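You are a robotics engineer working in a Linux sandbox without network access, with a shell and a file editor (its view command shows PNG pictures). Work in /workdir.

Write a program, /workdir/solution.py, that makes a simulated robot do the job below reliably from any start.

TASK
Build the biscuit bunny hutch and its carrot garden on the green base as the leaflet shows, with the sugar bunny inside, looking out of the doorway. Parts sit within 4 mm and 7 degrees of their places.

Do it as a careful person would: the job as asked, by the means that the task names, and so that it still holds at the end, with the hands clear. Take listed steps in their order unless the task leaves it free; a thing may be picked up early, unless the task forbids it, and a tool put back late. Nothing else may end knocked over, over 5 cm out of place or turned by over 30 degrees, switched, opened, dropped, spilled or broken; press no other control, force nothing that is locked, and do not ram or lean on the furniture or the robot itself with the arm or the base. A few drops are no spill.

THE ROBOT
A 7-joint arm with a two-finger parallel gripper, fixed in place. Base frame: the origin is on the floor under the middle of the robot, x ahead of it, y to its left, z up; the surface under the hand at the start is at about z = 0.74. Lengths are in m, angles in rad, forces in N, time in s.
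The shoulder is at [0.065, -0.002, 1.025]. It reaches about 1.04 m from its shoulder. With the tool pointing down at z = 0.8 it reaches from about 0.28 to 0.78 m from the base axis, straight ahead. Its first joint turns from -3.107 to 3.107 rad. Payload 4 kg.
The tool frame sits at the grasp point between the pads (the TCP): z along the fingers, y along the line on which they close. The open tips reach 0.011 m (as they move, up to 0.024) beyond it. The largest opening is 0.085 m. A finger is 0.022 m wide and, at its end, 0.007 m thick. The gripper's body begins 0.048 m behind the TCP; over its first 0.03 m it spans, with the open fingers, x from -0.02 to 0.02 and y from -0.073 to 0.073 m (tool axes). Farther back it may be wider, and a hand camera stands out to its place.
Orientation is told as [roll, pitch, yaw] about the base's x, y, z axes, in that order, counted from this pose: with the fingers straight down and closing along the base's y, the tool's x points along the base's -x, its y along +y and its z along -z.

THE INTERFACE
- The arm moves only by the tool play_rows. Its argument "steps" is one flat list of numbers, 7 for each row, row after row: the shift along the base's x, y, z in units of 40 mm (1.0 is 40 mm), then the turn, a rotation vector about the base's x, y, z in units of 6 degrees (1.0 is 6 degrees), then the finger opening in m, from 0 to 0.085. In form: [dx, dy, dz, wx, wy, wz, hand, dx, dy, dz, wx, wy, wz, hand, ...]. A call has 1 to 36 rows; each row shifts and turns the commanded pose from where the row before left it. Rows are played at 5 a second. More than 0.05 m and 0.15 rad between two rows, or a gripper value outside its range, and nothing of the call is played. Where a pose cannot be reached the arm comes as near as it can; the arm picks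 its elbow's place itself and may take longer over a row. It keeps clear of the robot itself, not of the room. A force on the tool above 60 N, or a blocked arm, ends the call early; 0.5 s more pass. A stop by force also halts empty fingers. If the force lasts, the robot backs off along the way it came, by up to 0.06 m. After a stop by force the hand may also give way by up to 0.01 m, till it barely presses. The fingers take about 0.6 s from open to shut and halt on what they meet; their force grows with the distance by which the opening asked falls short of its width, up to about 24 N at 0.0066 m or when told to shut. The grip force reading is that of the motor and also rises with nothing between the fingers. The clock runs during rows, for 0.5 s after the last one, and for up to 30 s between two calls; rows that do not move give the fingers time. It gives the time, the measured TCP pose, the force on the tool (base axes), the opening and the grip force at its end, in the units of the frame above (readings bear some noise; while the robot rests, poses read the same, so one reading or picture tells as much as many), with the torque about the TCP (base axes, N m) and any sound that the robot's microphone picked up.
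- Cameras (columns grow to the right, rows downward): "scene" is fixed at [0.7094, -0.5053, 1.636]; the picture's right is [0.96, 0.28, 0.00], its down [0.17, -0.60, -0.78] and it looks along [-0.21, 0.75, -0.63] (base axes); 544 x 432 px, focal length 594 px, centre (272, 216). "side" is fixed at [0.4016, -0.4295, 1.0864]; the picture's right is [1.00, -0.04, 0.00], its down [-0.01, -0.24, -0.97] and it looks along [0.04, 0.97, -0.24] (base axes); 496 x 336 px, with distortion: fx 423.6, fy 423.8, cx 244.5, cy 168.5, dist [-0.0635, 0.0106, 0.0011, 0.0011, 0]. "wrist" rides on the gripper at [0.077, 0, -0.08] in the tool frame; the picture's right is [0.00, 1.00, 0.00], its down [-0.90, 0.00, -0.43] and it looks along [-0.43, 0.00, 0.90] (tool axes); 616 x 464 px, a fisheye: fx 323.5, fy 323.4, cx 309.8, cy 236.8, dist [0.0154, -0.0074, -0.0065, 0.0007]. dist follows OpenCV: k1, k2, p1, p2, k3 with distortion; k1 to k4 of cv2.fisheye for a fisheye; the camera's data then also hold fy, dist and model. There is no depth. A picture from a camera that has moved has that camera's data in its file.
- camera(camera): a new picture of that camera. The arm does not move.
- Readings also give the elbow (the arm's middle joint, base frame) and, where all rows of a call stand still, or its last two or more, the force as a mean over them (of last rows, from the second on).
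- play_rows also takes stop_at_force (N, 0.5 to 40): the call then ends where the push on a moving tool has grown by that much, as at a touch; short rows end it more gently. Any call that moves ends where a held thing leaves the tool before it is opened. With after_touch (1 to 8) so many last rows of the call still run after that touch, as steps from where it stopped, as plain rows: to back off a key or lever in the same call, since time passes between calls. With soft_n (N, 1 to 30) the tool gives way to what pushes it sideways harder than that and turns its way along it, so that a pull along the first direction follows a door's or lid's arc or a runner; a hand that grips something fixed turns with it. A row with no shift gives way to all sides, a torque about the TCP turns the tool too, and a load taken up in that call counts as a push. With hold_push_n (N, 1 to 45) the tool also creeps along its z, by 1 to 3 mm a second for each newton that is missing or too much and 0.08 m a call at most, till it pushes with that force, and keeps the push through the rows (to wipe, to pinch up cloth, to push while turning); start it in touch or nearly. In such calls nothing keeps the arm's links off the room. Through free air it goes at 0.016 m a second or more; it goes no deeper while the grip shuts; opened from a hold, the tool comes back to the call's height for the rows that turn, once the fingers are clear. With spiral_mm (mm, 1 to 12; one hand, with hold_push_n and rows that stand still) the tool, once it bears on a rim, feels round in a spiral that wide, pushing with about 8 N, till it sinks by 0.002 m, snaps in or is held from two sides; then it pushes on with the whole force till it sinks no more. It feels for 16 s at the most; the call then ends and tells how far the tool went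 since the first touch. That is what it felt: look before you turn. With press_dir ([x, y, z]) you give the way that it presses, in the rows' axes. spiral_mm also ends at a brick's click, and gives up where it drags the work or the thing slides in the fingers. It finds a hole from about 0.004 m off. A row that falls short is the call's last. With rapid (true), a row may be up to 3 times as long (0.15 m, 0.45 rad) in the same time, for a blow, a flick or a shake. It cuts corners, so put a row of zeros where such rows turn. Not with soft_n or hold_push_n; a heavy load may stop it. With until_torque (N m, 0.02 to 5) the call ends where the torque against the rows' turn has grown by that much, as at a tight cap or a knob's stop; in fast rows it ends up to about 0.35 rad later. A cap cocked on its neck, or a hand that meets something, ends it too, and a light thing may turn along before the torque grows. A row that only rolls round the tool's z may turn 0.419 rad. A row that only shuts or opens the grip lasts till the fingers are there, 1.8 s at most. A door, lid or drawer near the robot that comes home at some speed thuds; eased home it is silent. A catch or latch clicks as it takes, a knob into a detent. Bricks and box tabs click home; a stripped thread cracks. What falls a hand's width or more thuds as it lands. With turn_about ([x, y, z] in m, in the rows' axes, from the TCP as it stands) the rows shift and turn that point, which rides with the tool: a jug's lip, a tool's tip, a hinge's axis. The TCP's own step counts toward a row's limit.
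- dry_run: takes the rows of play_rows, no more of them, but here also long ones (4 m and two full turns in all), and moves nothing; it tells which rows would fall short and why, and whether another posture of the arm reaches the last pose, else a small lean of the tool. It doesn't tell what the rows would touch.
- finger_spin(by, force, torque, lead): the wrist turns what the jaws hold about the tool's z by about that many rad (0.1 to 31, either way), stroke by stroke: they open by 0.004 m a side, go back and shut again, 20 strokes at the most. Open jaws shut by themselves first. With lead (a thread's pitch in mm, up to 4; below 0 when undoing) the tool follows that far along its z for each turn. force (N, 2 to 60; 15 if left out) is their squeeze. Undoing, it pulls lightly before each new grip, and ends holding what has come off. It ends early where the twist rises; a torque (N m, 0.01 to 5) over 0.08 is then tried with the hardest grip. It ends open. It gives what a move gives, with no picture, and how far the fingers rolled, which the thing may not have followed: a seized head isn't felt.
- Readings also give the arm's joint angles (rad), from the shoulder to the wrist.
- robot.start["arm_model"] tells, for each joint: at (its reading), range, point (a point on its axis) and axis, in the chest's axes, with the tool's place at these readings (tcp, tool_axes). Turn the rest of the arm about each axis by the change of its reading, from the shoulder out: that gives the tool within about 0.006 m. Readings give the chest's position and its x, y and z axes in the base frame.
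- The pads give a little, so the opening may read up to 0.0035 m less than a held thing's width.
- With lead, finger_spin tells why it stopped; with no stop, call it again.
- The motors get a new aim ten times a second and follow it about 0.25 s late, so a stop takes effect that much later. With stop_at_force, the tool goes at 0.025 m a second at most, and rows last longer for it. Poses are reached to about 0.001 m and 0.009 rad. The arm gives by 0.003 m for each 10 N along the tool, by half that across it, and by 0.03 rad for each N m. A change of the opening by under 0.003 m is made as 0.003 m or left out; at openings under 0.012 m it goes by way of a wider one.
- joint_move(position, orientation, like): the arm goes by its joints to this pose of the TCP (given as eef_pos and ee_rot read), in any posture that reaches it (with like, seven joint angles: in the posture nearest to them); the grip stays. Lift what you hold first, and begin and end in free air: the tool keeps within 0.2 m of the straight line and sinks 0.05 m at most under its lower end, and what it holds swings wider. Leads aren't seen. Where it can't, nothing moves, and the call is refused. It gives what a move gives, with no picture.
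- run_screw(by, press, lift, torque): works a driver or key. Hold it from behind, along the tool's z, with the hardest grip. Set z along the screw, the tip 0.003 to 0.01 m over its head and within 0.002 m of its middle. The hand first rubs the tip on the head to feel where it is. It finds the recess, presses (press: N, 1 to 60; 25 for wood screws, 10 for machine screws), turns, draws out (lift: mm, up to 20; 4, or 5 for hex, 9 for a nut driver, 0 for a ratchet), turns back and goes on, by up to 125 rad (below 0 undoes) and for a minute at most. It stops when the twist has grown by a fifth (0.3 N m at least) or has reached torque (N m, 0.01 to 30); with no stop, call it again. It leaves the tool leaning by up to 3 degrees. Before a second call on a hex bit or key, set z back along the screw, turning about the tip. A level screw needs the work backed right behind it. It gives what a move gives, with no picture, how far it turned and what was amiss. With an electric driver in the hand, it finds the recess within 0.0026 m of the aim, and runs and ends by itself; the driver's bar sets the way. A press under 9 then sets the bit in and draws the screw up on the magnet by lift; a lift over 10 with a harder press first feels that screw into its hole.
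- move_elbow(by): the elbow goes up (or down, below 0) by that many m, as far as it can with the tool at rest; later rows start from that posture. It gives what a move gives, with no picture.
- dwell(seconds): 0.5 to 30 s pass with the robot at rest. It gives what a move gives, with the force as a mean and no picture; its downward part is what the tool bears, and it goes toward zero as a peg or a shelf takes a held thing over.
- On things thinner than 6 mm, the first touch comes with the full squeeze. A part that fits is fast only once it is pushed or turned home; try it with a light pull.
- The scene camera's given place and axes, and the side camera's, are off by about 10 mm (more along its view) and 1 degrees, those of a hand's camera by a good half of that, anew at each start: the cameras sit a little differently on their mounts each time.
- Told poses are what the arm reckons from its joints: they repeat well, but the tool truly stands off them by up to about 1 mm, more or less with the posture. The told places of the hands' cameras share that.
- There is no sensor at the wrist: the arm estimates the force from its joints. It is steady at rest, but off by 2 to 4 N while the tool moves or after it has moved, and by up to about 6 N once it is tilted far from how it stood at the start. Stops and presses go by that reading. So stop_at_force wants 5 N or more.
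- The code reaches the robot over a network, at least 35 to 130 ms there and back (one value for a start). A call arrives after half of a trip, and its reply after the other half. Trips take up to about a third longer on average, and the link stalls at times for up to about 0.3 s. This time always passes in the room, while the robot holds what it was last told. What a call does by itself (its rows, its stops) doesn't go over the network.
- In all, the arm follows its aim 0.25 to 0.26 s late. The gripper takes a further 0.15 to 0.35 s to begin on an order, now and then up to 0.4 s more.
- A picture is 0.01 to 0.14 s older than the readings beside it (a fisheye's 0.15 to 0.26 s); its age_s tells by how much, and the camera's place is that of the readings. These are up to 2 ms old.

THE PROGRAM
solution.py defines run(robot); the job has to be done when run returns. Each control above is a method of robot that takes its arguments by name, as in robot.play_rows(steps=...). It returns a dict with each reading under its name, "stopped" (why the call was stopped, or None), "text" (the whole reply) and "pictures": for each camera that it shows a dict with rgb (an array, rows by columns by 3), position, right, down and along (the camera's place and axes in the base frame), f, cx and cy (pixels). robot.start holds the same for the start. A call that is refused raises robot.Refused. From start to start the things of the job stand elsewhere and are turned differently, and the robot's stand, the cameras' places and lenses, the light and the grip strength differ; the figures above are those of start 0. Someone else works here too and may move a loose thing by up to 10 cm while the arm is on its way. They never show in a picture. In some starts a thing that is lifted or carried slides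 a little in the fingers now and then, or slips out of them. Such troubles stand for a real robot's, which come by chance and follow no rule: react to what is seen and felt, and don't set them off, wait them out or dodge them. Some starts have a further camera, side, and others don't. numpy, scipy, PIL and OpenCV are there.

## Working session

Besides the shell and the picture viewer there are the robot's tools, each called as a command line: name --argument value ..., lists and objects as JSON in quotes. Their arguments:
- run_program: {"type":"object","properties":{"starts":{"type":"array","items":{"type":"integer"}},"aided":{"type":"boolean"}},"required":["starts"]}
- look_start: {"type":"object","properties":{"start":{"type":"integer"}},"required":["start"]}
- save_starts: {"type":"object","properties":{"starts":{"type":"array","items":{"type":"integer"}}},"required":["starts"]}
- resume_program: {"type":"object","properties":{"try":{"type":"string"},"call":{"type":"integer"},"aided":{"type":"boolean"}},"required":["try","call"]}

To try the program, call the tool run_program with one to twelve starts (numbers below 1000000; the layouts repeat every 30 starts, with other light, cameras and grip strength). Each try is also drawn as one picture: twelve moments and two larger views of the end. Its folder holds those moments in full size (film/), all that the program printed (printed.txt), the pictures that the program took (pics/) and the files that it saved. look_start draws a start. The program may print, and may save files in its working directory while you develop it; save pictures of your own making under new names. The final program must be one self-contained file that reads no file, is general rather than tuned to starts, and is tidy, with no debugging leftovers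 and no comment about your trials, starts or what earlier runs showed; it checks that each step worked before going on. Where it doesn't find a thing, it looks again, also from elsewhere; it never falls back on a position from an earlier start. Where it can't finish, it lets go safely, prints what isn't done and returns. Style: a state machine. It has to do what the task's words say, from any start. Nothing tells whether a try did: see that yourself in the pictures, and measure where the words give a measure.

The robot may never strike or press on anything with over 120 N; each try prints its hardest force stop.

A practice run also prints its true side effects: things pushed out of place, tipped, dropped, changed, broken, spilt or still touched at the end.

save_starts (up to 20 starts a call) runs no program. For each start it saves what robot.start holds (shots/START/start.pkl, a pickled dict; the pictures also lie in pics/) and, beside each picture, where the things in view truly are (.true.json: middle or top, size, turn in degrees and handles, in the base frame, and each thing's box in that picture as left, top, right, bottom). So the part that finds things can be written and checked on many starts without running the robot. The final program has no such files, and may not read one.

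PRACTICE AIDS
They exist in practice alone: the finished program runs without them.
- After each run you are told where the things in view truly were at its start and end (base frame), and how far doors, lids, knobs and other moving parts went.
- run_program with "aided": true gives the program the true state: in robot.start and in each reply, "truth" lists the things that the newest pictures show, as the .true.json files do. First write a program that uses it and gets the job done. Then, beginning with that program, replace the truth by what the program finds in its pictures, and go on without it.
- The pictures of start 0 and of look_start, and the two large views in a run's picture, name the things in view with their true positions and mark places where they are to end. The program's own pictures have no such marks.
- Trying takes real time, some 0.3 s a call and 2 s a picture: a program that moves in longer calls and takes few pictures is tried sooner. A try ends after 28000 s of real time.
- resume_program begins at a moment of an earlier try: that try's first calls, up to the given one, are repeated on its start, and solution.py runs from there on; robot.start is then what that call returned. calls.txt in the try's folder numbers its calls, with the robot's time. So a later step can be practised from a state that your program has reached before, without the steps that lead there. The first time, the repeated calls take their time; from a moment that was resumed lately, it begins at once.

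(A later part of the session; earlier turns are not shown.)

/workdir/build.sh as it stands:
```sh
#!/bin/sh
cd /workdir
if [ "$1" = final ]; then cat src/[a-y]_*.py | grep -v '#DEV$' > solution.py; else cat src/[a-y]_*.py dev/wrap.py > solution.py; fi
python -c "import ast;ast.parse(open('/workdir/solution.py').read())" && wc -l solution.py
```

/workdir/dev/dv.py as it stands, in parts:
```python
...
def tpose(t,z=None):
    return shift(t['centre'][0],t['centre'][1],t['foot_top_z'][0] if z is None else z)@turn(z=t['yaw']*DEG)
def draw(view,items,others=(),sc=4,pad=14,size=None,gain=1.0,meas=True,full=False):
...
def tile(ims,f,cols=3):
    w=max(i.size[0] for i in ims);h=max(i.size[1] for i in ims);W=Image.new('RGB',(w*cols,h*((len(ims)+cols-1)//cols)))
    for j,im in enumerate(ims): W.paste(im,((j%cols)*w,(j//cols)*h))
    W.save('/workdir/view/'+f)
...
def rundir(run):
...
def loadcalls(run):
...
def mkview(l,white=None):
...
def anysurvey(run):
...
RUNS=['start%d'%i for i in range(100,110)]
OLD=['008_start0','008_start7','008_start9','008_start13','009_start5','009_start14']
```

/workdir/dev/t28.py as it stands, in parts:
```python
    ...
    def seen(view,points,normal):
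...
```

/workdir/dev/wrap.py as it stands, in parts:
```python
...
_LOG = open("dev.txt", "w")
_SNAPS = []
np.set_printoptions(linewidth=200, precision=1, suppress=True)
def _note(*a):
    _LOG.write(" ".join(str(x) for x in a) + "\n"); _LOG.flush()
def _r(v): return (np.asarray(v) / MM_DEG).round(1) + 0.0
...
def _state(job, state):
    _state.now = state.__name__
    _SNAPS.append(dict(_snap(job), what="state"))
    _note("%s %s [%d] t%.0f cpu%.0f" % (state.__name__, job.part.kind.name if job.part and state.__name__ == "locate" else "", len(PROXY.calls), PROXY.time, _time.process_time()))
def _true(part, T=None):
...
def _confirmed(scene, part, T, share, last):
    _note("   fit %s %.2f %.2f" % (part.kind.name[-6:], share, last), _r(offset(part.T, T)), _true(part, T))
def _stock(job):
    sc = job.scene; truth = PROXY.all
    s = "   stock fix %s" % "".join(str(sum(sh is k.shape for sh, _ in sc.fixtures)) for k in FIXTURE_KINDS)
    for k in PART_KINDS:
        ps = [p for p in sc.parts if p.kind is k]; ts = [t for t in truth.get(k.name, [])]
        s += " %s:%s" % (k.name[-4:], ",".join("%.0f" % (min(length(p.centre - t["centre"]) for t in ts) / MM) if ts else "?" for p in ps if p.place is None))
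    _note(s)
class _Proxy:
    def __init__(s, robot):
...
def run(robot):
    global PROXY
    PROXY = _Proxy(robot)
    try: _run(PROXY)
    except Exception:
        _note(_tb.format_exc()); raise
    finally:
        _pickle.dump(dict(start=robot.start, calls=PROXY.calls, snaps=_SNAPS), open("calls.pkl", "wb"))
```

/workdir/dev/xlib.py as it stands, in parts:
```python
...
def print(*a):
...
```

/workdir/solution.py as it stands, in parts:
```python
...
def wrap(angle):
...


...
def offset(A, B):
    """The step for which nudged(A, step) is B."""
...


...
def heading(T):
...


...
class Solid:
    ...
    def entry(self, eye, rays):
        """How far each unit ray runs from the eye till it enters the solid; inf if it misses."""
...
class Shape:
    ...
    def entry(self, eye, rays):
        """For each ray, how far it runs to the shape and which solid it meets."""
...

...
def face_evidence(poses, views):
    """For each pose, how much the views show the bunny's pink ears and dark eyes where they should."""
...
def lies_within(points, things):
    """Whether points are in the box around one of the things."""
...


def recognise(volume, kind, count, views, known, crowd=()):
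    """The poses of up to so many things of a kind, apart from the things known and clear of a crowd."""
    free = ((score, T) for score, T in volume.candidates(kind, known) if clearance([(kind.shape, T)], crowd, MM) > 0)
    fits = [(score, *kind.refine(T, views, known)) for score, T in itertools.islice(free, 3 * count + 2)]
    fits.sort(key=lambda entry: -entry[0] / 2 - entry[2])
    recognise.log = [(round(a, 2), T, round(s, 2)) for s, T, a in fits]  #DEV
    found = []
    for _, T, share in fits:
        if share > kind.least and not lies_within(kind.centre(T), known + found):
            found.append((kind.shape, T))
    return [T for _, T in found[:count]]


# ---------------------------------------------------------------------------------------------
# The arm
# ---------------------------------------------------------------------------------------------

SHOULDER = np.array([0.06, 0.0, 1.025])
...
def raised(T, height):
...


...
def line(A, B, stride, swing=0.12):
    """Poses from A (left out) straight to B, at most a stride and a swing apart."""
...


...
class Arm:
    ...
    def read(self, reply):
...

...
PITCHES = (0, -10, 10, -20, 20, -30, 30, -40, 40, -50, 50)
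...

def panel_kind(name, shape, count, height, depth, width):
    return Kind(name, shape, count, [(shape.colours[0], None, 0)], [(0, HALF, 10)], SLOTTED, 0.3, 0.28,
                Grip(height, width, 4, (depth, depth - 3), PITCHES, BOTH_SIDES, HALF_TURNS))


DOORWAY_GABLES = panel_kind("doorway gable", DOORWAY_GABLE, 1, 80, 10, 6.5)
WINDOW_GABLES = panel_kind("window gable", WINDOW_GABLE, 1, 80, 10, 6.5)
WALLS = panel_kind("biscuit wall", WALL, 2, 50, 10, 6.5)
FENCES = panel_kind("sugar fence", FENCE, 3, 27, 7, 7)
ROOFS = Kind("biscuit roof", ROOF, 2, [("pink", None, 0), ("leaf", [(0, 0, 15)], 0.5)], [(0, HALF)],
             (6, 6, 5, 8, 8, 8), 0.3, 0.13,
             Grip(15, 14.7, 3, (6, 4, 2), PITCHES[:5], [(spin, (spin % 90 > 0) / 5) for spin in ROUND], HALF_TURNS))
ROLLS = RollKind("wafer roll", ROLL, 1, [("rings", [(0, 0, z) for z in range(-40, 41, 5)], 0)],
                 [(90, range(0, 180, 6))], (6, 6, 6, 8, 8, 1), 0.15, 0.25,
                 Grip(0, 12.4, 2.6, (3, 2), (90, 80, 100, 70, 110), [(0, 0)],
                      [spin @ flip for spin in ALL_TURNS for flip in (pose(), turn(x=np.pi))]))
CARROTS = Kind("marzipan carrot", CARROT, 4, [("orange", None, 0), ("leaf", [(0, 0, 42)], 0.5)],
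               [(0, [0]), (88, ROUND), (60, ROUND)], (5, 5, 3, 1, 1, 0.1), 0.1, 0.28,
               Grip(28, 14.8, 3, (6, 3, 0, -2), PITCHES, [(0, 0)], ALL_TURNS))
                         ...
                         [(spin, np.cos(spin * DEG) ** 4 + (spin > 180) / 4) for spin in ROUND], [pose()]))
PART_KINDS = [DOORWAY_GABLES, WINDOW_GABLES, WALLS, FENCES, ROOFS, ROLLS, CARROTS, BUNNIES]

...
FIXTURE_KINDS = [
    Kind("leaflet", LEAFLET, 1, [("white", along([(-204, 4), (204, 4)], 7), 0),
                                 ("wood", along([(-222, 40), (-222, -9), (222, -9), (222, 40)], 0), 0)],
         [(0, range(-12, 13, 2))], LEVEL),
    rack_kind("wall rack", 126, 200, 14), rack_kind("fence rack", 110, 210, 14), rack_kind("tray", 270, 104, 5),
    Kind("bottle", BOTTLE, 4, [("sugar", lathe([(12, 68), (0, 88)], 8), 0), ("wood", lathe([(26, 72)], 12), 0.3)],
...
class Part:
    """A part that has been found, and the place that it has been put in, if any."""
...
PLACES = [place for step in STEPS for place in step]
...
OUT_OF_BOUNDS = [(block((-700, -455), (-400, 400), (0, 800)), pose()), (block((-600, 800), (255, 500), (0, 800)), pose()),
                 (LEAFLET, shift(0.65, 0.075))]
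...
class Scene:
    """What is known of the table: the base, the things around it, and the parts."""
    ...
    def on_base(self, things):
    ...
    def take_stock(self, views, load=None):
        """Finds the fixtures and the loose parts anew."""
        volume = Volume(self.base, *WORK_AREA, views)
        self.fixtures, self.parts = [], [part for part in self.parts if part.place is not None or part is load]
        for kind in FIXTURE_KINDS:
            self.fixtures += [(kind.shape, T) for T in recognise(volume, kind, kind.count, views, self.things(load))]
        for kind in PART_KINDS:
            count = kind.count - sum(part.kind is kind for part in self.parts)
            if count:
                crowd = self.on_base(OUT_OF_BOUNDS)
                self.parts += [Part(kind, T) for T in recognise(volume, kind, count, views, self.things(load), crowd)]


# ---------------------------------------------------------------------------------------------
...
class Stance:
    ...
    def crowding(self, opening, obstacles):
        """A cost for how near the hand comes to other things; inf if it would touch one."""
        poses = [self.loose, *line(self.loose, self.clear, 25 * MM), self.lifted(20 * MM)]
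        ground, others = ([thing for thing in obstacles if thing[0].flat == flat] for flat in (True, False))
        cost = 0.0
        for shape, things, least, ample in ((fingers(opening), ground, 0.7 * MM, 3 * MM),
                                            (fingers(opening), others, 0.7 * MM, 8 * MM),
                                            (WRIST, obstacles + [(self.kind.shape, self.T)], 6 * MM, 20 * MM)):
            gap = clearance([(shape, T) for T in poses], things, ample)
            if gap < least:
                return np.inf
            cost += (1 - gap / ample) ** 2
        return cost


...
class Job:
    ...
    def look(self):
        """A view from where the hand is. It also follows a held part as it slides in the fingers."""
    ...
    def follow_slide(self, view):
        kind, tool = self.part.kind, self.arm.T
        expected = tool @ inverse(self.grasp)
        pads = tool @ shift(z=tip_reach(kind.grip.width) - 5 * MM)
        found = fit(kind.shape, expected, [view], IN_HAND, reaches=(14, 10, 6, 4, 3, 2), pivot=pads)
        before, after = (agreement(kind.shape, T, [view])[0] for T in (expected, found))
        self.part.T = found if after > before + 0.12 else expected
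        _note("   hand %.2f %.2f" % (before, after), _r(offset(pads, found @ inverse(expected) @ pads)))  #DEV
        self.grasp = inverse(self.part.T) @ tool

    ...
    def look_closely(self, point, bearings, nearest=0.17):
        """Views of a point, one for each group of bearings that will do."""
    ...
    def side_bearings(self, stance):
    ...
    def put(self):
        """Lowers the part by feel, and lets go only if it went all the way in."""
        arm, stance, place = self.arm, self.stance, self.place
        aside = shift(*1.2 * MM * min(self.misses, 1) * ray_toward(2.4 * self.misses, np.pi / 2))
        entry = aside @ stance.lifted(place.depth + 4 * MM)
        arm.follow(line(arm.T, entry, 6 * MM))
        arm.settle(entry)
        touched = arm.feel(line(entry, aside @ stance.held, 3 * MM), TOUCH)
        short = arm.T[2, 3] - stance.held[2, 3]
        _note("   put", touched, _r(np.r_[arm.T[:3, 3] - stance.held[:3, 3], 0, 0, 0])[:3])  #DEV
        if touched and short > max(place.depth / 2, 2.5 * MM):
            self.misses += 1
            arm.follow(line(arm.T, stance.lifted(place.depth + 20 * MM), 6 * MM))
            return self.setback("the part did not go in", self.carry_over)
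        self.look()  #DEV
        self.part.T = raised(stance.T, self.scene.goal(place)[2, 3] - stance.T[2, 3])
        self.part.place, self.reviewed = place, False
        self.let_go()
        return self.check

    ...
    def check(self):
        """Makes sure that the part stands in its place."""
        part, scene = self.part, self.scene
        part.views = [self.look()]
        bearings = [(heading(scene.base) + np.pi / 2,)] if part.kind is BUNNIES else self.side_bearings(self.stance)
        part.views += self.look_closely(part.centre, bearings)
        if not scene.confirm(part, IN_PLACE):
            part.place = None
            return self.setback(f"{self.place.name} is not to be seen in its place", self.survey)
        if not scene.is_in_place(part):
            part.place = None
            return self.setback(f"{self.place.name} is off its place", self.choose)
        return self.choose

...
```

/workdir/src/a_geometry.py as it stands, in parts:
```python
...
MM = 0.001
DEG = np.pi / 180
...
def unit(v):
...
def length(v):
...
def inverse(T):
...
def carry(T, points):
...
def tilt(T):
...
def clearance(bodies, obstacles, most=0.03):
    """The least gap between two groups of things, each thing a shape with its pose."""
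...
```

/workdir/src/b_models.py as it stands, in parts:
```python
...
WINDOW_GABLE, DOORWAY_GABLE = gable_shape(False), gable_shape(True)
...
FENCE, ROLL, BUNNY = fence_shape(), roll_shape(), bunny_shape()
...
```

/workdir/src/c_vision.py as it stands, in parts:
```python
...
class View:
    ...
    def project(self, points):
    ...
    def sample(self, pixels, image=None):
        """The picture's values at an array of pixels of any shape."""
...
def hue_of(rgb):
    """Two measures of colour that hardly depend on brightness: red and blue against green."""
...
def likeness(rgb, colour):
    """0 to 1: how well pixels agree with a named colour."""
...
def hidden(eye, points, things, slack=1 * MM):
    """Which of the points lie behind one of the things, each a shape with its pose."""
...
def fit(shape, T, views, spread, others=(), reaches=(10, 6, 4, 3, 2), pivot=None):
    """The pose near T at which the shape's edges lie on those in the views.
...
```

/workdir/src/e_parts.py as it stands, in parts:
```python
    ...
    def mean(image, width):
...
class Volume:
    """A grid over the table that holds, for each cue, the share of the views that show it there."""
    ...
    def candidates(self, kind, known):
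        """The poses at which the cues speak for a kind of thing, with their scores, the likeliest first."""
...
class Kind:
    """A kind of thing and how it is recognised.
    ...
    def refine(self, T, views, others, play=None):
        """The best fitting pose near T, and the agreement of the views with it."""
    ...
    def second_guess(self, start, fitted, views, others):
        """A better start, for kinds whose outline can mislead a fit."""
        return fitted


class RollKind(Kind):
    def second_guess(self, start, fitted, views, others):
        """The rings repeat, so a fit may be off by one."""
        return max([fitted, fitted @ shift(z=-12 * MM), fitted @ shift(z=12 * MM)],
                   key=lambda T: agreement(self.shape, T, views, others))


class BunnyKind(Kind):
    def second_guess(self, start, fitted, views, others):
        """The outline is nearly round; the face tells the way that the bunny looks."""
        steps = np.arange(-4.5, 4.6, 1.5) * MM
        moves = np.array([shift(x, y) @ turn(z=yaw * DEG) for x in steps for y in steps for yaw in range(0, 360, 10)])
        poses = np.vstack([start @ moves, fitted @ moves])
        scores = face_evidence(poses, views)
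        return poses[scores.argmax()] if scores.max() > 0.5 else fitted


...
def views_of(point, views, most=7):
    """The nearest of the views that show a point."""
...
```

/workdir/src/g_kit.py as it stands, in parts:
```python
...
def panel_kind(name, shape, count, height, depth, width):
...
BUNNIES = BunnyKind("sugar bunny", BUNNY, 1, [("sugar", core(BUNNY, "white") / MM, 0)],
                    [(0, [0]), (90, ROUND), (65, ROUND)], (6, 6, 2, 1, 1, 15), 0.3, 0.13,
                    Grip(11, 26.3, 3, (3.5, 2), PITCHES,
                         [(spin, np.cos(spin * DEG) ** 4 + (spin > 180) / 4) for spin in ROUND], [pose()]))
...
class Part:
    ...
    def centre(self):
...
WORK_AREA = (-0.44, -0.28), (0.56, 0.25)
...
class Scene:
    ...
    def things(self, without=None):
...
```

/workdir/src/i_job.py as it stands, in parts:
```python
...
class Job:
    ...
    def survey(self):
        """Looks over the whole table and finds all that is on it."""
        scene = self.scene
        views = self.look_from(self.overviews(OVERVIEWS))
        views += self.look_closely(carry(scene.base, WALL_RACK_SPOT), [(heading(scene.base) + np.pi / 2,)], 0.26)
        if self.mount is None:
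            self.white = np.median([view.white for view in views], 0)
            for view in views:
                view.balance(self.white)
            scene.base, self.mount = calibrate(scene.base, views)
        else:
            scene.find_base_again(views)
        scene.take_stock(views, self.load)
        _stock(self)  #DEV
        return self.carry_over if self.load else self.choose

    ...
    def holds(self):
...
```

View /workdir/runs/012_start4/film.png

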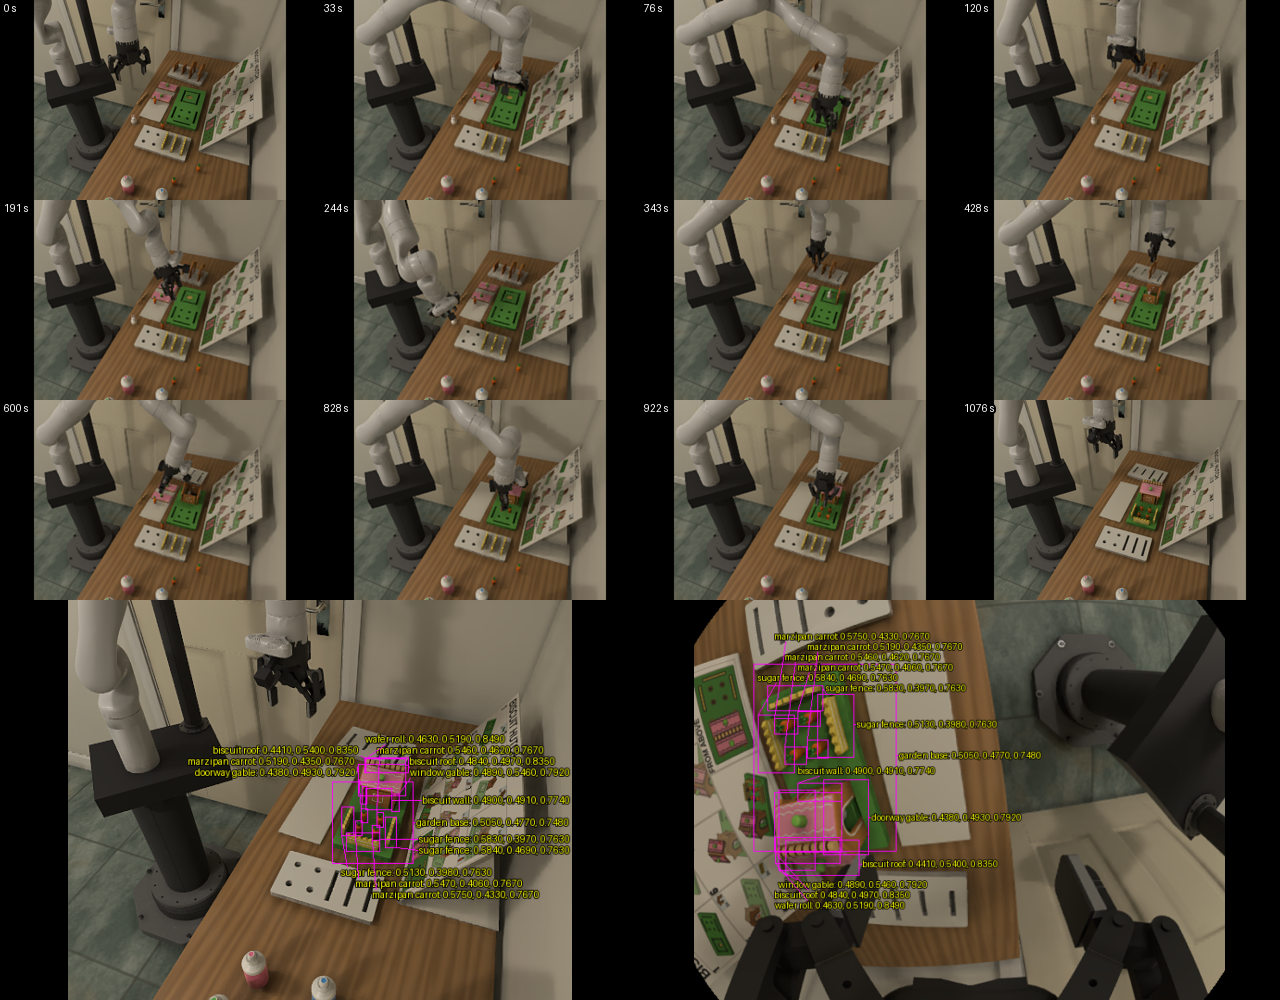

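```bash
cd /workdir; sed -e 's/  */ /g' runs/012_start4/dev.txt | head -150 | cut -c1-130; grep -c . runs/012_start4/dev.txt; grep SETBACK runs/012_start4/dev.txt
```

```text
find_base [0] t0 cpu1
survey [3] t3 cpu1
 stock fix 11112 able:1 able:1 wall:0,1 ence:1,1,1 roof:1,1 roll:1 rrot:1,1,1,1 unny:234
choose [30] t48 cpu11
locate sugar bunny [30] t48 cpu11
 fit bunny 0.18 0.21 [ 3. 1.7 -1.4 4.1 -3.7 4.9] err [192. 134. -6.] y-9 t94/0
approach [37] t81 cpu12
 SETBACK the sugar bunny cannot be taken
survey [37] t81 cpu12
 base 0.83 20740 [ 0.1 -0.3 -0.1 0. 0. 0. ]
 stock fix 11112 able:0 able:0 wall:0,1 ence:1,1,1 roof:1,1 roll:1 rrot:2,1,0,1 unny:232
choose [64] t133 cpu22
locate sugar bunny [64] t133 cpu22
 fit bunny 0.18 0.22 [ 3.8 2.2 -0.3 7.6 -1.5 6.5] err [193. 134. -4.] y-8 t94/0
approach [71] t165 cpu23
 SETBACK the sugar bunny cannot be taken
survey [71] t165 cpu23
 base 0.82 20521 [ 0. -0.1 -0.1 0. 0. 0. ]
 stock fix 11114 able:1 able:1 wall:0,0 ence:1,1,1 roof:1,1 roll:1 rrot:2,1,1,2 unny:2
choose [98] t217 cpu32
locate sugar bunny [98] t217 cpu33
 fit bunny 0.56 0.62 [-0.3 0. -0.1 -0.3 -0.6 -4.5] err [-1. 0. 1.] y1 t1/0
approach [104] t241 cpu33
 plan 0.3 slant 1/0 lean 0.0/0.0 open 40 roll -1.3/2.5
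 fit bunny 0.57 0.57 [-0.1 0. 0. 0. 0.1 -1.5] err [-1. 0. 1.] y-1 t1/0
pick [107] t247 cpu34
 gap 25.3 grip 7.2
 hand 0.36 0.48 [ 0.4 0.4 0.8 -0.1 1.2 0. ]
 held err [-2. 1. 0.] y-1 t1/0
 hand 0.46 0.48 [ 0.1 0.3 0.3 -0.3 1. 0. ]
 held err [-1. 0. 1.] y-2 t1/0
carry_over [118] t260 cpu35
 hand 0.23 0.35 [ 0.2 0. 1.6 -0.2 1.4 -0.1]
 held err [1. 1. 1.] y-1 t1/1
 base 0.69 2028 [-0.3 -0.1 0. 0. 0. 0.1]
put [121] t269 cpu35
 put False [-0.2 0.7 1.2]
 hand 0.32 0.34 [-0.4 0. 0.9 0. 0.2 0. ]
 held err [1. 1. 0.] y-2 t0/1
check [129] t279 cpu35
 fit bunny 0.58 0.58 [-0.8 -0.5 0.3 -1. 0.1 1.2] err [1. 1. 1.] y-1 t1/0
 off the bunny [-0.7 0. 0.3 1.6]
choose [133] t283 cpu35
locate window gable [133] t283 cpu35
 fit gable 0.51 0.51 [ 0.1 -1.2 0. -1.1 0. -0.2] err [1. 0. 0.] y0 t2/0
approach [135] t286 cpu35
 plan 0.0 slant 2/0 lean 0.0/0.0 open 20 roll 1.0/-1.7
 fit gable 0.52 0.55 [ 0.1 1.4 -0.8 1.9 -0.1 0. ] err [1. 1. 0.] y0 t0/0
pick [138] t294 cpu35
 gap 6.0 grip 22.4
 hand 0.54 0.53 [-1.1 0.1 1.7 0.1 0.9 0. ]
 held err [ 0. 0. -1.] y-0 t0/1
 hand 0.37 0.57 [ 0. 0.4 -1.1 0.1 -0.2 0.1]
 held err [0. 1. 0.] y0 t0/0
carry_over [149] t306 cpu36
 hand 0.46 0.42 [-1.5 0.2 2.9 0.1 -2.2 0.3]
 held err [ 0. -1. 1.] y0 t0/0
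 base 0.78 1869 [ 0.4 0. 0.2 0. 0. -0.1]
put [151] t312 cpu36
 put False [0.2 0.2 1.4]
 hand 0.48 0.56 [-1.2 0.5 1.8 0.1 -2.2 -0.3]
 held err [-1. 0. 1.] y-0 t0/0
check [159] t321 cpu36
 fit gable 0.50 0.45 [ 0.1 0.3 0.4 -0.3 -0.3 0.2] err [-1. 0. 0.] y0 t0/0
 off the window gable [-0.1 0.5 0.4 0.5]
choose [163] t328 cpu36
locate biscuit wall [163] t328 cpu36
 fit t wall 0.44 0.44 [ 0.6 -0.5 0.3 -1.3 -0.2 -0.1] err [-1. 0. 0.] y0 t1/0
approach [165] t332 cpu36
 plan 0.0 slant 1/0 lean 0.0/0.0 open 20 roll 0.9/-0.2
 fit t wall 0.53 0.61 [ 0.1 0.8 1.1 1.9 -0.2 0. ] err [-1. 0. 1.] y0 t1/0
pick [168] t338 cpu36
 gap 6.9 grip 23.2
 hand 0.43 0.55 [ 1.8 0.3 -1.7 0. 1.4 0.1]
 held err [-1. 0. 0.] y-0 t1/0
 hand 0.51 0.57 [ 1.5 -0.1 -2.6 -0.2 -0.9 0.2]
 held err [0. 0. 1.] y0 t1/0
carry_over [179] t350 cpu36
 hand 0.37 0.40 [ 0.8 0. -1.4 0. 1.7 0.1]
 held err [0. 0. 0.] y-0 t0/0
 base 0.45 1779 [0. 0. 0.1 0. 0. 0.2]
put [181] t355 cpu37
 put False [ 0. -0.1 0.7]
 hand 0.21 0.28 [ 0.8 0.2 -1.2 0.1 1.9 0. ]
 held err [0. 0. 0.] y0 t0/0
check [189] t365 cpu37
 fit t wall 0.52 0.48 [-0.6 0.5 0. 0.9 0.1 -0.1] err [0. 0. 0.] y0 t1/0
 off a side wall [ 0. -0.6 0. 0.9]
choose [193] t372 cpu37
locate biscuit wall [193] t372 cpu37
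 fit t wall 0.57 0.57 [0.1 0.4 0.4 1.2 0. 0. ] err [ 0. -1. 0.] y0 t1/0
approach [195] t378 cpu37
 plan 1.9 slant 20/20 lean 0.0/0.0 open 14 roll 1.4/-0.1
 fit t wall 0.62 0.66 [ 0.2 -0.8 0.5 -1.4 -0.3 0.5] err [ 0. -1. 1.] y1 t0/0
 SETBACK the fingers have no room
approach [198] t385 cpu38
 plan 2.9 slant 30/30 lean 0.0/0.0 open 14 roll 1.7/-0.4
 fit t wall 0.56 0.43 [ 0. 0.1 0.2 -0.2 0.1 -0.3] err [ 0. -1. 1.] y1 t0/0
pick [200] t388 cpu38
 gap 6.9 grip 24.0
 hand 0.42 0.52 [0.5 0.1 0.9 0.1 0.6 0. ]
 held err [ 0. -1. 1.] y1 t1/0
 hand 0.25 0.38 [ 0.6 0.1 0.9 -0.1 1.8 0.2]
 held err [-1. 0. 1.] y0 t2/0
carry_over [211] t400 cpu38
 hand 0.47 0.46 [ 0.4 -0.2 -0.5 0. 2.9 -0.2]
 held err [0. 1. 1.] y0 t0/1
 base 0.65 1582 [-0.3 -0.2 -0.1 0. 0. -0.2]
put [213] t406 cpu38
 stop stopped in row 6: the force on the tool changed by as much a
 put True [1.1 0.1 1.8]
 hand 0.58 0.56 [-0.6 -0.2 0.2 0. 1.7 -0.1]
 held err [0. 1. 0.] y-0 t1/1
check [221] t416 cpu38
 fit t wall 0.54 0.50 [-0.9 -0.4 0.8 0.2 -0.1 0.4] err [0. 0. 0.] y0 t0/0
 off a side wall [ 0.5 -1. 0.8 0.4]
choose [225] t422 cpu38
locate doorway gable [225] t422 cpu38
 fit gable 0.51 0.51 [-0.2 1.3 -0.3 0.6 -0.1 0.3] err [0. 0. 0.] y0 t0/0
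approach [227] t426 cpu39
 plan 0.0 slant 0/0 lean 0.0/0.0 open 20 roll -2.1/1.4
 fit gable 0.52 0.52 [ 0.1 -0.2 -0.6 -0.4 0. 0. ] err [ 0. 0. -1.] y0 t1/0
pick [230] t433 cpu39
 gap 5.5 grip 24.4
 hand 0.41 0.50 [-1.4 0. 2.6 0.1 -2.4 0.3]
 held err [ 0. -1. -1.] y0 t1/1
 hand 0.42 0.57 [-1.2 0.2 2.5 -0.1 -2.8 0.3]
 held err [-2. 2. -3.] y0 t3/1
carry_over [241] t445 cpu39
 hand 0.41 0.47 [-0.4 0.3 4.4 0. -4. 0.2]
 held err [-1. 1. -4.] y-0 t0/3
 base 0.74 1269 [-0.2 0.1 -0.1 0. 0. 0. ]
put [243] t449 cpu39
 stop stopped in row 6: the force on the tool changed by as much a
 put True [0.2 0.8 6.6]
 SETBACK the part did not go in
carry_over [249] t456 cpu39
 hand 0.43 0.48 [-1.1 0. 2.8 -0.1 -0.9 0.2]
 held err [-2. 2. -4.] y0 t0/4
 base 0.74 1392 [0.7 0.5 0.1 0. 0. 0. ]
put [251] t459 cpu39
 stop stopped in row 6: the force on the tool changed by as much a
 put True [-1. 1.1 5.7]
 hand 0.41 0.47 [-1.1 0.1 2.7 0. -1.4 0.3]
 held err [-2. 2. -4.] y-0 t0/4
check [256] t466 cpu39
 fit gable 0.25 0.10 [ 0.6 0.1 3.2 -0.1 -0.1 -0.4] err [ 1. -1. -4.] y-0 t0/8
 SETBACK the doorway gable is not to be seen in its place
survey [260] t473 cpu39
 base 0.68 15157 [-0.3 -0.3 -0.1 0. 0. -0.1]
455
   SETBACK the sugar bunny cannot be taken
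   SETBACK the sugar bunny cannot be taken
   SETBACK the fingers have no room
   SETBACK the part did not go in
   SETBACK the doorway gable is not to be seen in its place
```

```bash
cd /workdir && ls -l --time-style=full-iso runs/012_start4/pics | sed -n '2p;$p' | cut -c30-; ls -l --time-style=full-iso solution.py | cut -c30-; cat >> dev/dv.py <<'E'
KD={k.name:k for k in PART_KINDS}
class Run:
    def __init__(s,run):
        s.dir=rundir(run); s.L,s.P=loadcalls(run); s.snaps=s.L['snaps']
        cams=[i+1 for i,c in enumerate(s.L['calls']) if c[0]=='camera']; s.pic=dict(zip(cams,s.P))
        s.views=[x for x in s.snaps if x['what']=='view']; s.last=s.snaps[-1]
    def view(s,x):
        v=mkview(s.pic[x['call']],s.last['white']); v.T=v.told@s.last['mount']; v.snap=x; return v
    def scene(s,x):
        sc=Scene(x['base']); sc.fixtures=[(FIXTURE_KINDS[i].shape,T) for i,T in x['fixtures']]
        for n,T,pl in x['parts']:
            p=Part(KD[n],T); p.place=None if pl is None else PLACES[pl]; sc.parts.append(p)
        return sc
    def held(s,x): return x['parts'][x['part']] if x['grasp'] is not None else None
E
cat > /tmp/t.py <<'E'
exec(open('/workdir/dev/dv.py').read())
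R=Run('012_start4'); ims=[]; seen=set()
for x in R.views:
    h=R.held(x)
    if h and x['state']=='pick' and h[0] not in seen and 'window' not in h[0] and 'roll' not in h[0]:
        seen.add(h[0]); v=R.view(x); ims.append(draw(v,[(KD[h[0]].shape,h[1])],size=430,pad=25))
tile(ims,'a.png',3)
E
python /tmp/t.py
```

```text
97 1970-01-01 00:00:00.000000000 +0000 000_scene.json
69 1970-01-01 00:00:00.000000000 +0000 675_wrist.png
1 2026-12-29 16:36:27.163803648 +0000 solution.py
```

View /workdir/view/a.png

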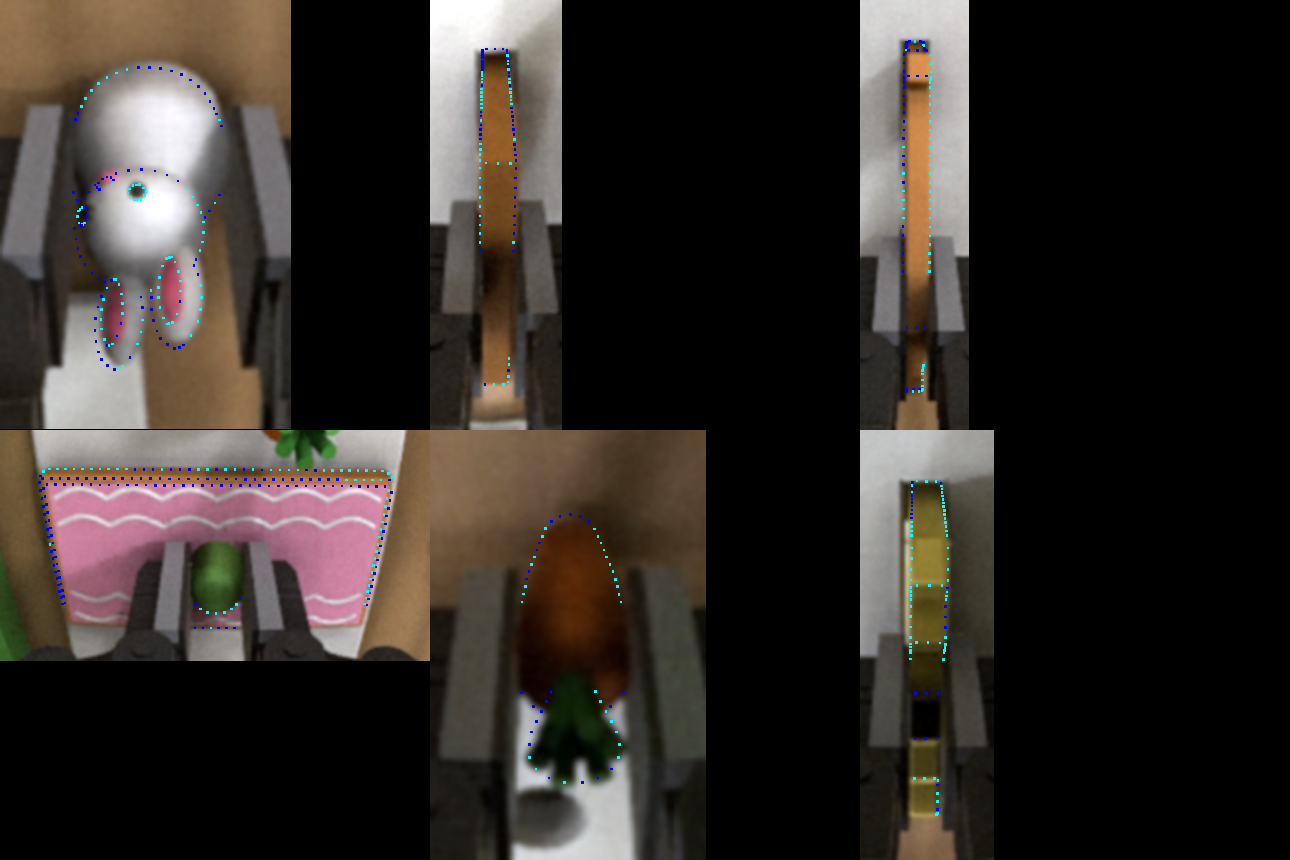

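```bash
cd /workdir && cat >> dev/dv.py <<'E'
def surveys(R):
    out=[];cur=None
    for x in R.snaps:
        if x['what']=='state':
            if cur: out.append((cur,x))
            cur=[] if x['state']=='survey' else None
        elif cur is not None: cur.append(x)
    return [([R.view(x) for x in xs],after) for xs,after in out]
E
cat > /tmp/t.py <<'E'
exec(open('/workdir/dev/dv.py').read())
R=Run('012_start4'); V,after=surveys(R)[0]; sc=R.scene(after); sc.parts=[p for p in sc.parts if p.kind is not BUNNIES]
t=[t for t in R.L['start']['truth'] if t['name']=='sugar bunny'][0]; Tt=tpose(t)
vol=Volume(sc.base,*WORK_AREA,V); known=sc.things()
for s,T in vol.candidates(BUNNIES,known)[:14]:
    F,a=BUNNIES.refine(T,V,known)
    print('%.2f %.2f'%(s,a),carry(inverse(sc.base),BUNNIES.centre(T))/MM,'t%.0f'%(tilt(T)/DEG),'d%.0f'%(length(BUNNIES.centre(T)-t['centre'])/MM),'gap %.0f'%(clearance([(BUNNY,T)],[p.thing for p in sc.parts])/MM))
print(BUNNIES.refine(Tt,V,known)[1],len(views_of(BUNNIES.centre(Tt),V)))
tile([draw(v,[(BUNNY,Tt)],size=200,meas=False).resize((200,200)) for v in views_of(BUNNIES.centre(Tt),V)]+[Image.fromarray((np.clip(vol.cues['sugar'][2:8].mean(0)[::-1],0,1)*255).astype(np.uint8)).resize((400,216))],'a.png',3)
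E
python /tmp/t.py
```

```text
0.74 0.24 [212.    24.    27.96] t90 d231 gap 1
0.73 0.23 [211.65  20.    36.32] t65 d227 gap 1
0.73 0.16 [200.    20.82  39.64] t0 d226 gap 1
0.72 0.15 [196.    20.    27.96] t90 d224 gap -1
0.71 0.17 [200.   -15.18  39.64] t0 d191 gap 0
0.71 0.25 [211.65 -16.    36.32] t65 d192 gap 2
0.70 0.26 [212.   -12.    27.96] t90 d195 gap -1
0.70 0.16 [192.   -20.    27.96] t90 d184 gap 1
0.70 0.17 [180.34 -12.09  22.32] t65 d191 gap 2
0.69 0.14 [180.35  24.    22.32] t65 d227 gap 0
0.66 0.47 [ 172.   -203.18   25.64] t0 d3 gap 30
0.66 0.13 [500.25 144.25  22.32] t65 d479 gap 30
0.63 0.12 [520.   160.    13.96] t90 d505 gap 30
0.63 0.17 [ 172.   -196.35   22.32] t65 d8 gap 30
0.47803179989549244 4
```

View /workdir/view/a.png

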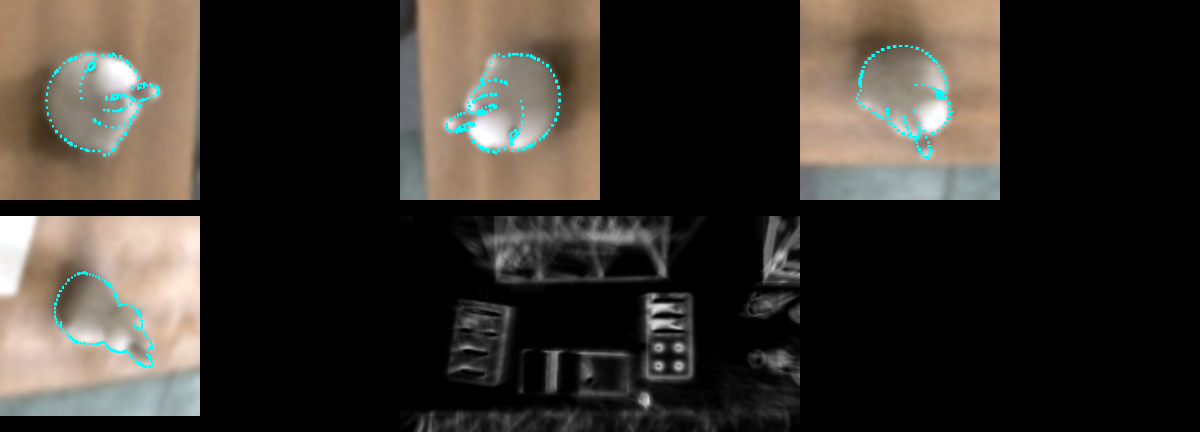

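```bash
cd /workdir && cat > dev/ed.py <<'E'
import glob
def sub(f,a,b,n=1):
    f=glob.glob('/workdir/src/%s_*.py'%f)[0] if len(f)==1 else f
    s=open(f).read(); assert s.count(a)>=1,(f,a); assert n==0 or s.count(a)==1,('many',f,a); open(f,'w').write(s.replace(a,b))
def between(f,a,b,new):
    f=glob.glob('/workdir/src/%s_*.py'%f)[0] if len(f)==1 else f
    s=open(f).read(); i=s.index(a); j=s.index(b,i+1) if b else len(s); open(f,'w').write(s[:i]+new+s[j:])
E
python - <<'E'
exec(open('/workdir/dev/ed.py').read())
between('e','def recognise(',None,'''def recognise(volume, kind, count, views, known, crowd=()):
    """The poses of up to so many things of a kind, apart from the things known and well clear of a crowd."""
    spots, fits = [], []
    for score, T in volume.candidates(kind, known):
        tried = sum(length(kind.centre(T) - spot) < 30 * MM for spot in spots)
        if tried < len(kind.rests) + 1 and len(fits) < (count + 2) * (len(kind.rests) + 1):
            if clearance([(kind.shape, T)], crowd, 6 * MM) >= 6 * MM:
                spots.append(kind.centre(T))
                fits.append((score, *kind.refine(T, views, known)))
    fits.sort(key=lambda entry: -entry[0] / 2 - entry[2])
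    recognise.log = [(round(a, 2), T, round(s, 2)) for s, T, a in fits]  #DEV
    found = []
    for _, T, share in fits:
        if share > kind.least and not lies_within(kind.centre(T), known + found):
            found.append((kind.shape, T))
    return [T for _, T in found[:count]]
''')
sub('g','''                crowd = self.on_base(OUT_OF_BOUNDS)
''','''                crowd = self.on_base(OUT_OF_BOUNDS)
                if kind is BUNNIES:
                    crowd += [part.thing for part in self.parts if part.kind in PANEL_KINDS and part.place is None]
''')
sub('g',"PART_KINDS = [DOORWAY_GABLES, WINDOW_GABLES, WALLS, FENCES, ROOFS, ROLLS, CARROTS, BUNNIES]","PANEL_KINDS = [DOORWAY_GABLES, WINDOW_GABLES, WALLS, FENCES]\nPART_KINDS = [*PANEL_KINDS, ROOFS, ROLLS, CARROTS, BUNNIES]")
sub('g',"(depth, depth - 3), PITCHES","depths, PITCHES")
sub('g',"count, height, depth, width)","count, height, depths, width)")
sub('g',"DOORWAY_GABLE, 1, 80, 10, 6.5","DOORWAY_GABLE, 1, 80, (10, 7), 6.5")
sub('g',"WINDOW_GABLE, 1, 80, 10, 6.5","WINDOW_GABLE, 1, 80, (10, 7), 6.5")
sub('g',"WALL, 2, 50, 10, 6.5","WALL, 2, 50, (10, 7, 4), 6.8")
sub('g',"FENCE, 3, 27, 7, 7","FENCE, 3, 27, (7, 4), 7")
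sub('h',"cost += (1 - gap / ample) ** 2","cost += (ample / gap - 1) / 3")
sub('i',"self.part.T = found if after > before + 0.12 else expected","self.part.T = expected")
sub('i','''        part.views = [self.look()]
        bearings = [(heading(scene.base) + np.pi / 2,)] if part.kind is BUNNIES else self.side_bearings(self.stance)
        part.views += self.look_closely(part.centre, bearings)
''','''        part.views = [self.look()]
        if part.kind is BUNNIES:
            part.views += self.look_closely(part.centre, [(heading(scene.base) + np.pi / 2,)])
        elif not self.place.depth:
            part.views += self.look_closely(part.centre, self.side_bearings(self.stance))
''')
sub('i',"line(entry, aside @ stance.held, 3 * MM)","line(entry, aside @ raised(stance.held, -MM), 3 * MM)")
sub('/workdir/dev/wrap.py','_r(offset(part.T, T)), _true(part, T))','_r(offset(part.T, T)), _true(part, T), "face %.1f" % face_evidence(T[None], part.views)[0] if part.kind is BUNNIES else "")')
sub('/workdir/dev/wrap.py','''    _state.now = state.__name__
''','''    _state.now = state.__name__
    if _state.now == "choose" and sum(p.place is not None for p in job.scene.parts) >= _LIMIT: raise _Stop()
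''')
sub('/workdir/dev/wrap.py','''_SNAPS = []
''','''_SNAPS = []
_LIMIT = 99
class _Stop(Exception): pass
''')
sub('/workdir/dev/wrap.py','''    except Exception:
''','''    except _Stop: pass
    except Exception:
''')
sub('/workdir/build.sh',"dev/wrap.py > solution.py; fi",'''dev/wrap.py | sed "s/^_LIMIT = 99/_LIMIT = ${1:-99}/" > solution.py; fi''')
E
cat > dev/t24.py <<'E'
exec(open('/workdir/dev/dv.py').read())
import builtins; _note=lambda *a:None; _r=lambda v:v
for run in (sys.argv[1:] or RUNS+OLD):
    V,B,M,truth=anysurvey(run); V=[v for v in V if v.tool is not None]
    t0=time.time(); sc=Scene(B); logs={}; _rec=recognise
    def recognise(vol,k,*a):
        F=_rec(vol,k,*a); logs[k]=recognise.log; return F
    sc.take_stock(V); recognise=_rec
    s=run[-8:]+' '+''.join(str(sum(sh is k.shape for sh,_ in sc.fixtures)) for k in FIXTURE_KINDS)
    for k in PART_KINDS:
        F=[p.T for p in sc.parts if p.kind is k]; ts=[t for t in truth if t['name']==k.name]; q=''; bad=k is BUNNIES
        for t in ts:
            d=[length(k.centre(T)-t['centre']) for T in F]
            if not d or min(d)>.006: q+=' MISS'; bad=True; continue
            T=F[np.argmin(d)]; a=[a for a,P,_ in logs[k] if P is T][0]; q+=' %d:%.0f'%(a*100,min(d)/MM)
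        f=[a for a,T,_ in logs[k] if min(length(k.centre(T)-t['centre']) for t in ts)>.025]
        if f: q+=' f%d'%(f[0]*100)
        if bad: s+=' '+k.name[:3]+k.name[-4:]+q
    print(s,'%.0fs'%(time.time()-t0),flush=True)
E
python dev/t24.py; ./build.sh
```

```text
start100 11113 dooable MISS f40 winable MISS f45 sugunny 34:2 f7 8s
start101 11112 dooable MISS f47 winable MISS f51 sugunny 43:2 f8 7s
start102 11112 sugunny 38:1 f20 8s
start103 11112 dooable MISS f40 winable MISS f44 sugunny 40:2 f8 7s
start104 11113 sugunny 48:2 f25 7s
start105 11112 sugunny 41:2 f11 7s
start106 11112 sugunny 45:2 f25 7s
start107 11112 sugunny 54:3 f15 7s
start108 11112 sugunny 46:2 f5 7s
start109 11112 sugunny 25:2 f7 7s
8_start0 11113 dooable MISS f41 winable MISS f47 sugunny 46:3 f19 9s
8_start7 11112 sugunny 47:5 f22 8s
8_start9 11112 sugunny 28:1 f17 7s
_start13 11112 sugunny 44:3 f8 8s
9_start5 11112 sugunny 42:2 f20 8s
_start14 11112 dooable MISS f54 winable MISS f52 sugunny 48:2 f8 8s
1880 solution.py
```

```bash
cd /workdir && python - <<'E'
exec(open('/workdir/dev/ed.py').read())
sub('e','''        """A better start, for kinds whose outline can mislead a fit."""
        return fitted
''','''        """A better start, for kinds whose outline can mislead a fit."""
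        return fitted

    def telltale(self, T, views, others):
        """0 to 1: how clearly the views show what sets this kind apart from others with its outline."""
        return 0.0


class DoorwayKind(Kind):
    def telltale(self, T, views, others):
        """One sees through the doorway."""
        points = carry(T, [(x * MM, 0, z * MM) for x in (-12, -4, 4, 12) for z in range(14, 40, 5)])
        through = total = 0.0
        for view in views:
            pixels = view.project(points)
            weights = view.holds(pixels) & ~hidden(view.eye, points, [(self.shape, T), *others, *view.hand])
            weights = weights * abs(unit(view.eye - points[0]) @ T[:3, 1]) ** 2
            through, total = through + weights @ (1 - likeness(view.sample(pixels), "biscuit")), total + weights.sum()
        return through / (total + 1)
''')
sub('e',"fits.sort(key=lambda entry: -entry[0] / 2 - entry[2])","fits.sort(key=lambda entry: -entry[0] / 2 - entry[2] - kind.telltale(entry[1], views, known))")
sub('g','''def panel_kind(name, shape, count, height, depths, width):
    return Kind(''','''def panel_kind(name, shape, count, height, depths, width, sort=Kind):
    return sort(''')
sub('g',"DOORWAY_GABLE, 1, 80, (10, 7), 6.5","DOORWAY_GABLE, 1, 80, (10, 7), 6.5, DoorwayKind")
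E
cat > /tmp/t.py <<'E'
exec(open('/workdir/dev/dv.py').read())
ims=[]
for run in RUNS+OLD+['012_start4']:
    V,B,M,truth=anysurvey(run) if run[:3]!='012' else (surveys(Run(run))[0][0],0,0,Run(run).L['start']['truth']); V=[v for v in V if v.tool is not None]
    Ts=[tpose([t for t in truth if t['name']==n][0]) for n in ('doorway gable','window gable')]
    print(run,['%.2f'%DOORWAY_GABLES.telltale(T,V,[]) for T in Ts])
tile([draw(V[-1],[(DOORWAY_GABLE,Ts[0]),(WINDOW_GABLE,Ts[1])],size=400)],'a.png',1)
E
python /tmp/t.py
```

```text
start100 ['0.80', '0.40']
start101 ['0.90', '0.33']
start102 ['0.25', '0.60']
start103 ['0.73', '0.59']
start104 ['0.16', '0.49']
start105 ['0.57', '0.54']
start106 ['0.67', '0.39']
start107 ['0.48', '0.54']
start108 ['0.81', '0.29']
start109 ['0.72', '0.33']
008_start0 ['0.89', '0.32']
008_start7 ['0.89', '0.23']
008_start9 ['0.65', '0.49']
008_start13 ['0.86', '0.45']
009_start5 ['0.31', '0.52']
009_start14 ['0.32', '0.42']
012_start4 ['0.88', '0.23']
```

View /workdir/view/a.png

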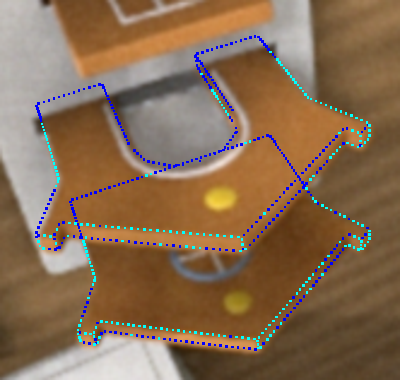

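```bash
cd /workdir && python - <<'E'
exec(open('/workdir/dev/ed.py').read())
between('e','''        """One sees through the doorway."""''','class RollKind','''        """The pale rack shows through the doorway."""
        points = carry(T, [(x * MM, 0, z * MM) for x in (-12, -4, 4, 12) for z in range(20, 46, 5)])
        pale = total = 0.0
        for view in views:
            pixels, ray = view.project(points), view.eye - points[0]
            weights = view.holds(pixels) & ~hidden(view.eye, points, [(self.shape, T), *others, *view.hand])
            weights = weights * (ray @ T[:3, 1] / length(ray) ** 2) ** 2
            red, blue = hue_of(view.sample(pixels))
            pale, total = pale + weights @ (red - blue < 0.45), total + weights.sum()
        return pale / (total + 5)


''')
E
python /tmp/t.py
```

```text
start100 ['0.78', '0.55']
start101 ['0.85', '0.26']
start102 ['0.09', '0.67']
start103 ['0.72', '0.64']
start104 ['0.00', '0.60']
start105 ['0.52', '0.63']
start106 ['0.51', '0.47']
start107 ['0.55', '0.63']
start108 ['0.67', '0.41']
start109 ['0.68', '0.43']
008_start0 ['0.87', '0.40']
008_start7 ['0.87', '0.23']
008_start9 ['0.57', '0.45']
008_start13 ['0.78', '0.49']
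009_start5 ['0.13', '0.65']
009_start14 ['0.20', '0.46']
012_start4 ['0.92', '0.13']
```

```bash
cd /workdir && python - <<'E'
exec(open('/workdir/dev/ed.py').read())
between('e','''        pale = total = 0.0''','class RollKind','''        view = max(views_of(points[0], views), key=lambda view: abs(unit(view.eye - points[0]) @ T[:3, 1])
                   / length(view.eye - points[0]), default=views[0])
        red, blue = hue_of(view.sample(view.project(points)))
        return np.mean(red - blue < 0.45)


''')
sub('e','telltale(self, T, views, others)','telltale(self, T, views)',0)
sub('e','kind.telltale(entry[1], views, known)','kind.telltale(entry[1], views)')
sub('/workdir/dev/wrap.py','''    _note(s)
class''','''    _note(s, "door", [round(float(DOORWAY_GABLES.telltale(p.T, views)), 2) for p in sc.parts if p.kind in PANEL_KINDS[:2]])
class''')
sub('/workdir/dev/wrap.py','def _stock(job)','def _stock(job, views)')
sub('i','_stock(self)','_stock(self, views)')
E
sed -i 's/telltale(T,V,\[\])/telltale(T,V)/' /tmp/t.py; python /tmp/t.py | tr '\n' ' '; ./build.sh
```

```text
start100 ['1.00', '0.62'] start101 ['1.00', '0.21'] start102 ['0.17', '0.75'] start103 ['0.88', '0.67'] start104 ['0.25', '0.75'] start105 ['0.71', '0.83'] start106 ['0.75', '0.62'] start107 ['0.96', '0.71'] start108 ['0.88', '0.54'] start109 ['0.62', '0.75'] 008_start0 ['0.83', '0.62'] 008_start7 ['1.00', '0.04'] 008_start9 ['0.50', '0.54'] 008_start13 ['1.00', '0.58'] 009_start5 ['0.17', '0.79'] 009_start14 ['0.46', '0.67'] 012_start4 ['1.00', '0.04'] 1894 solution.py
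```

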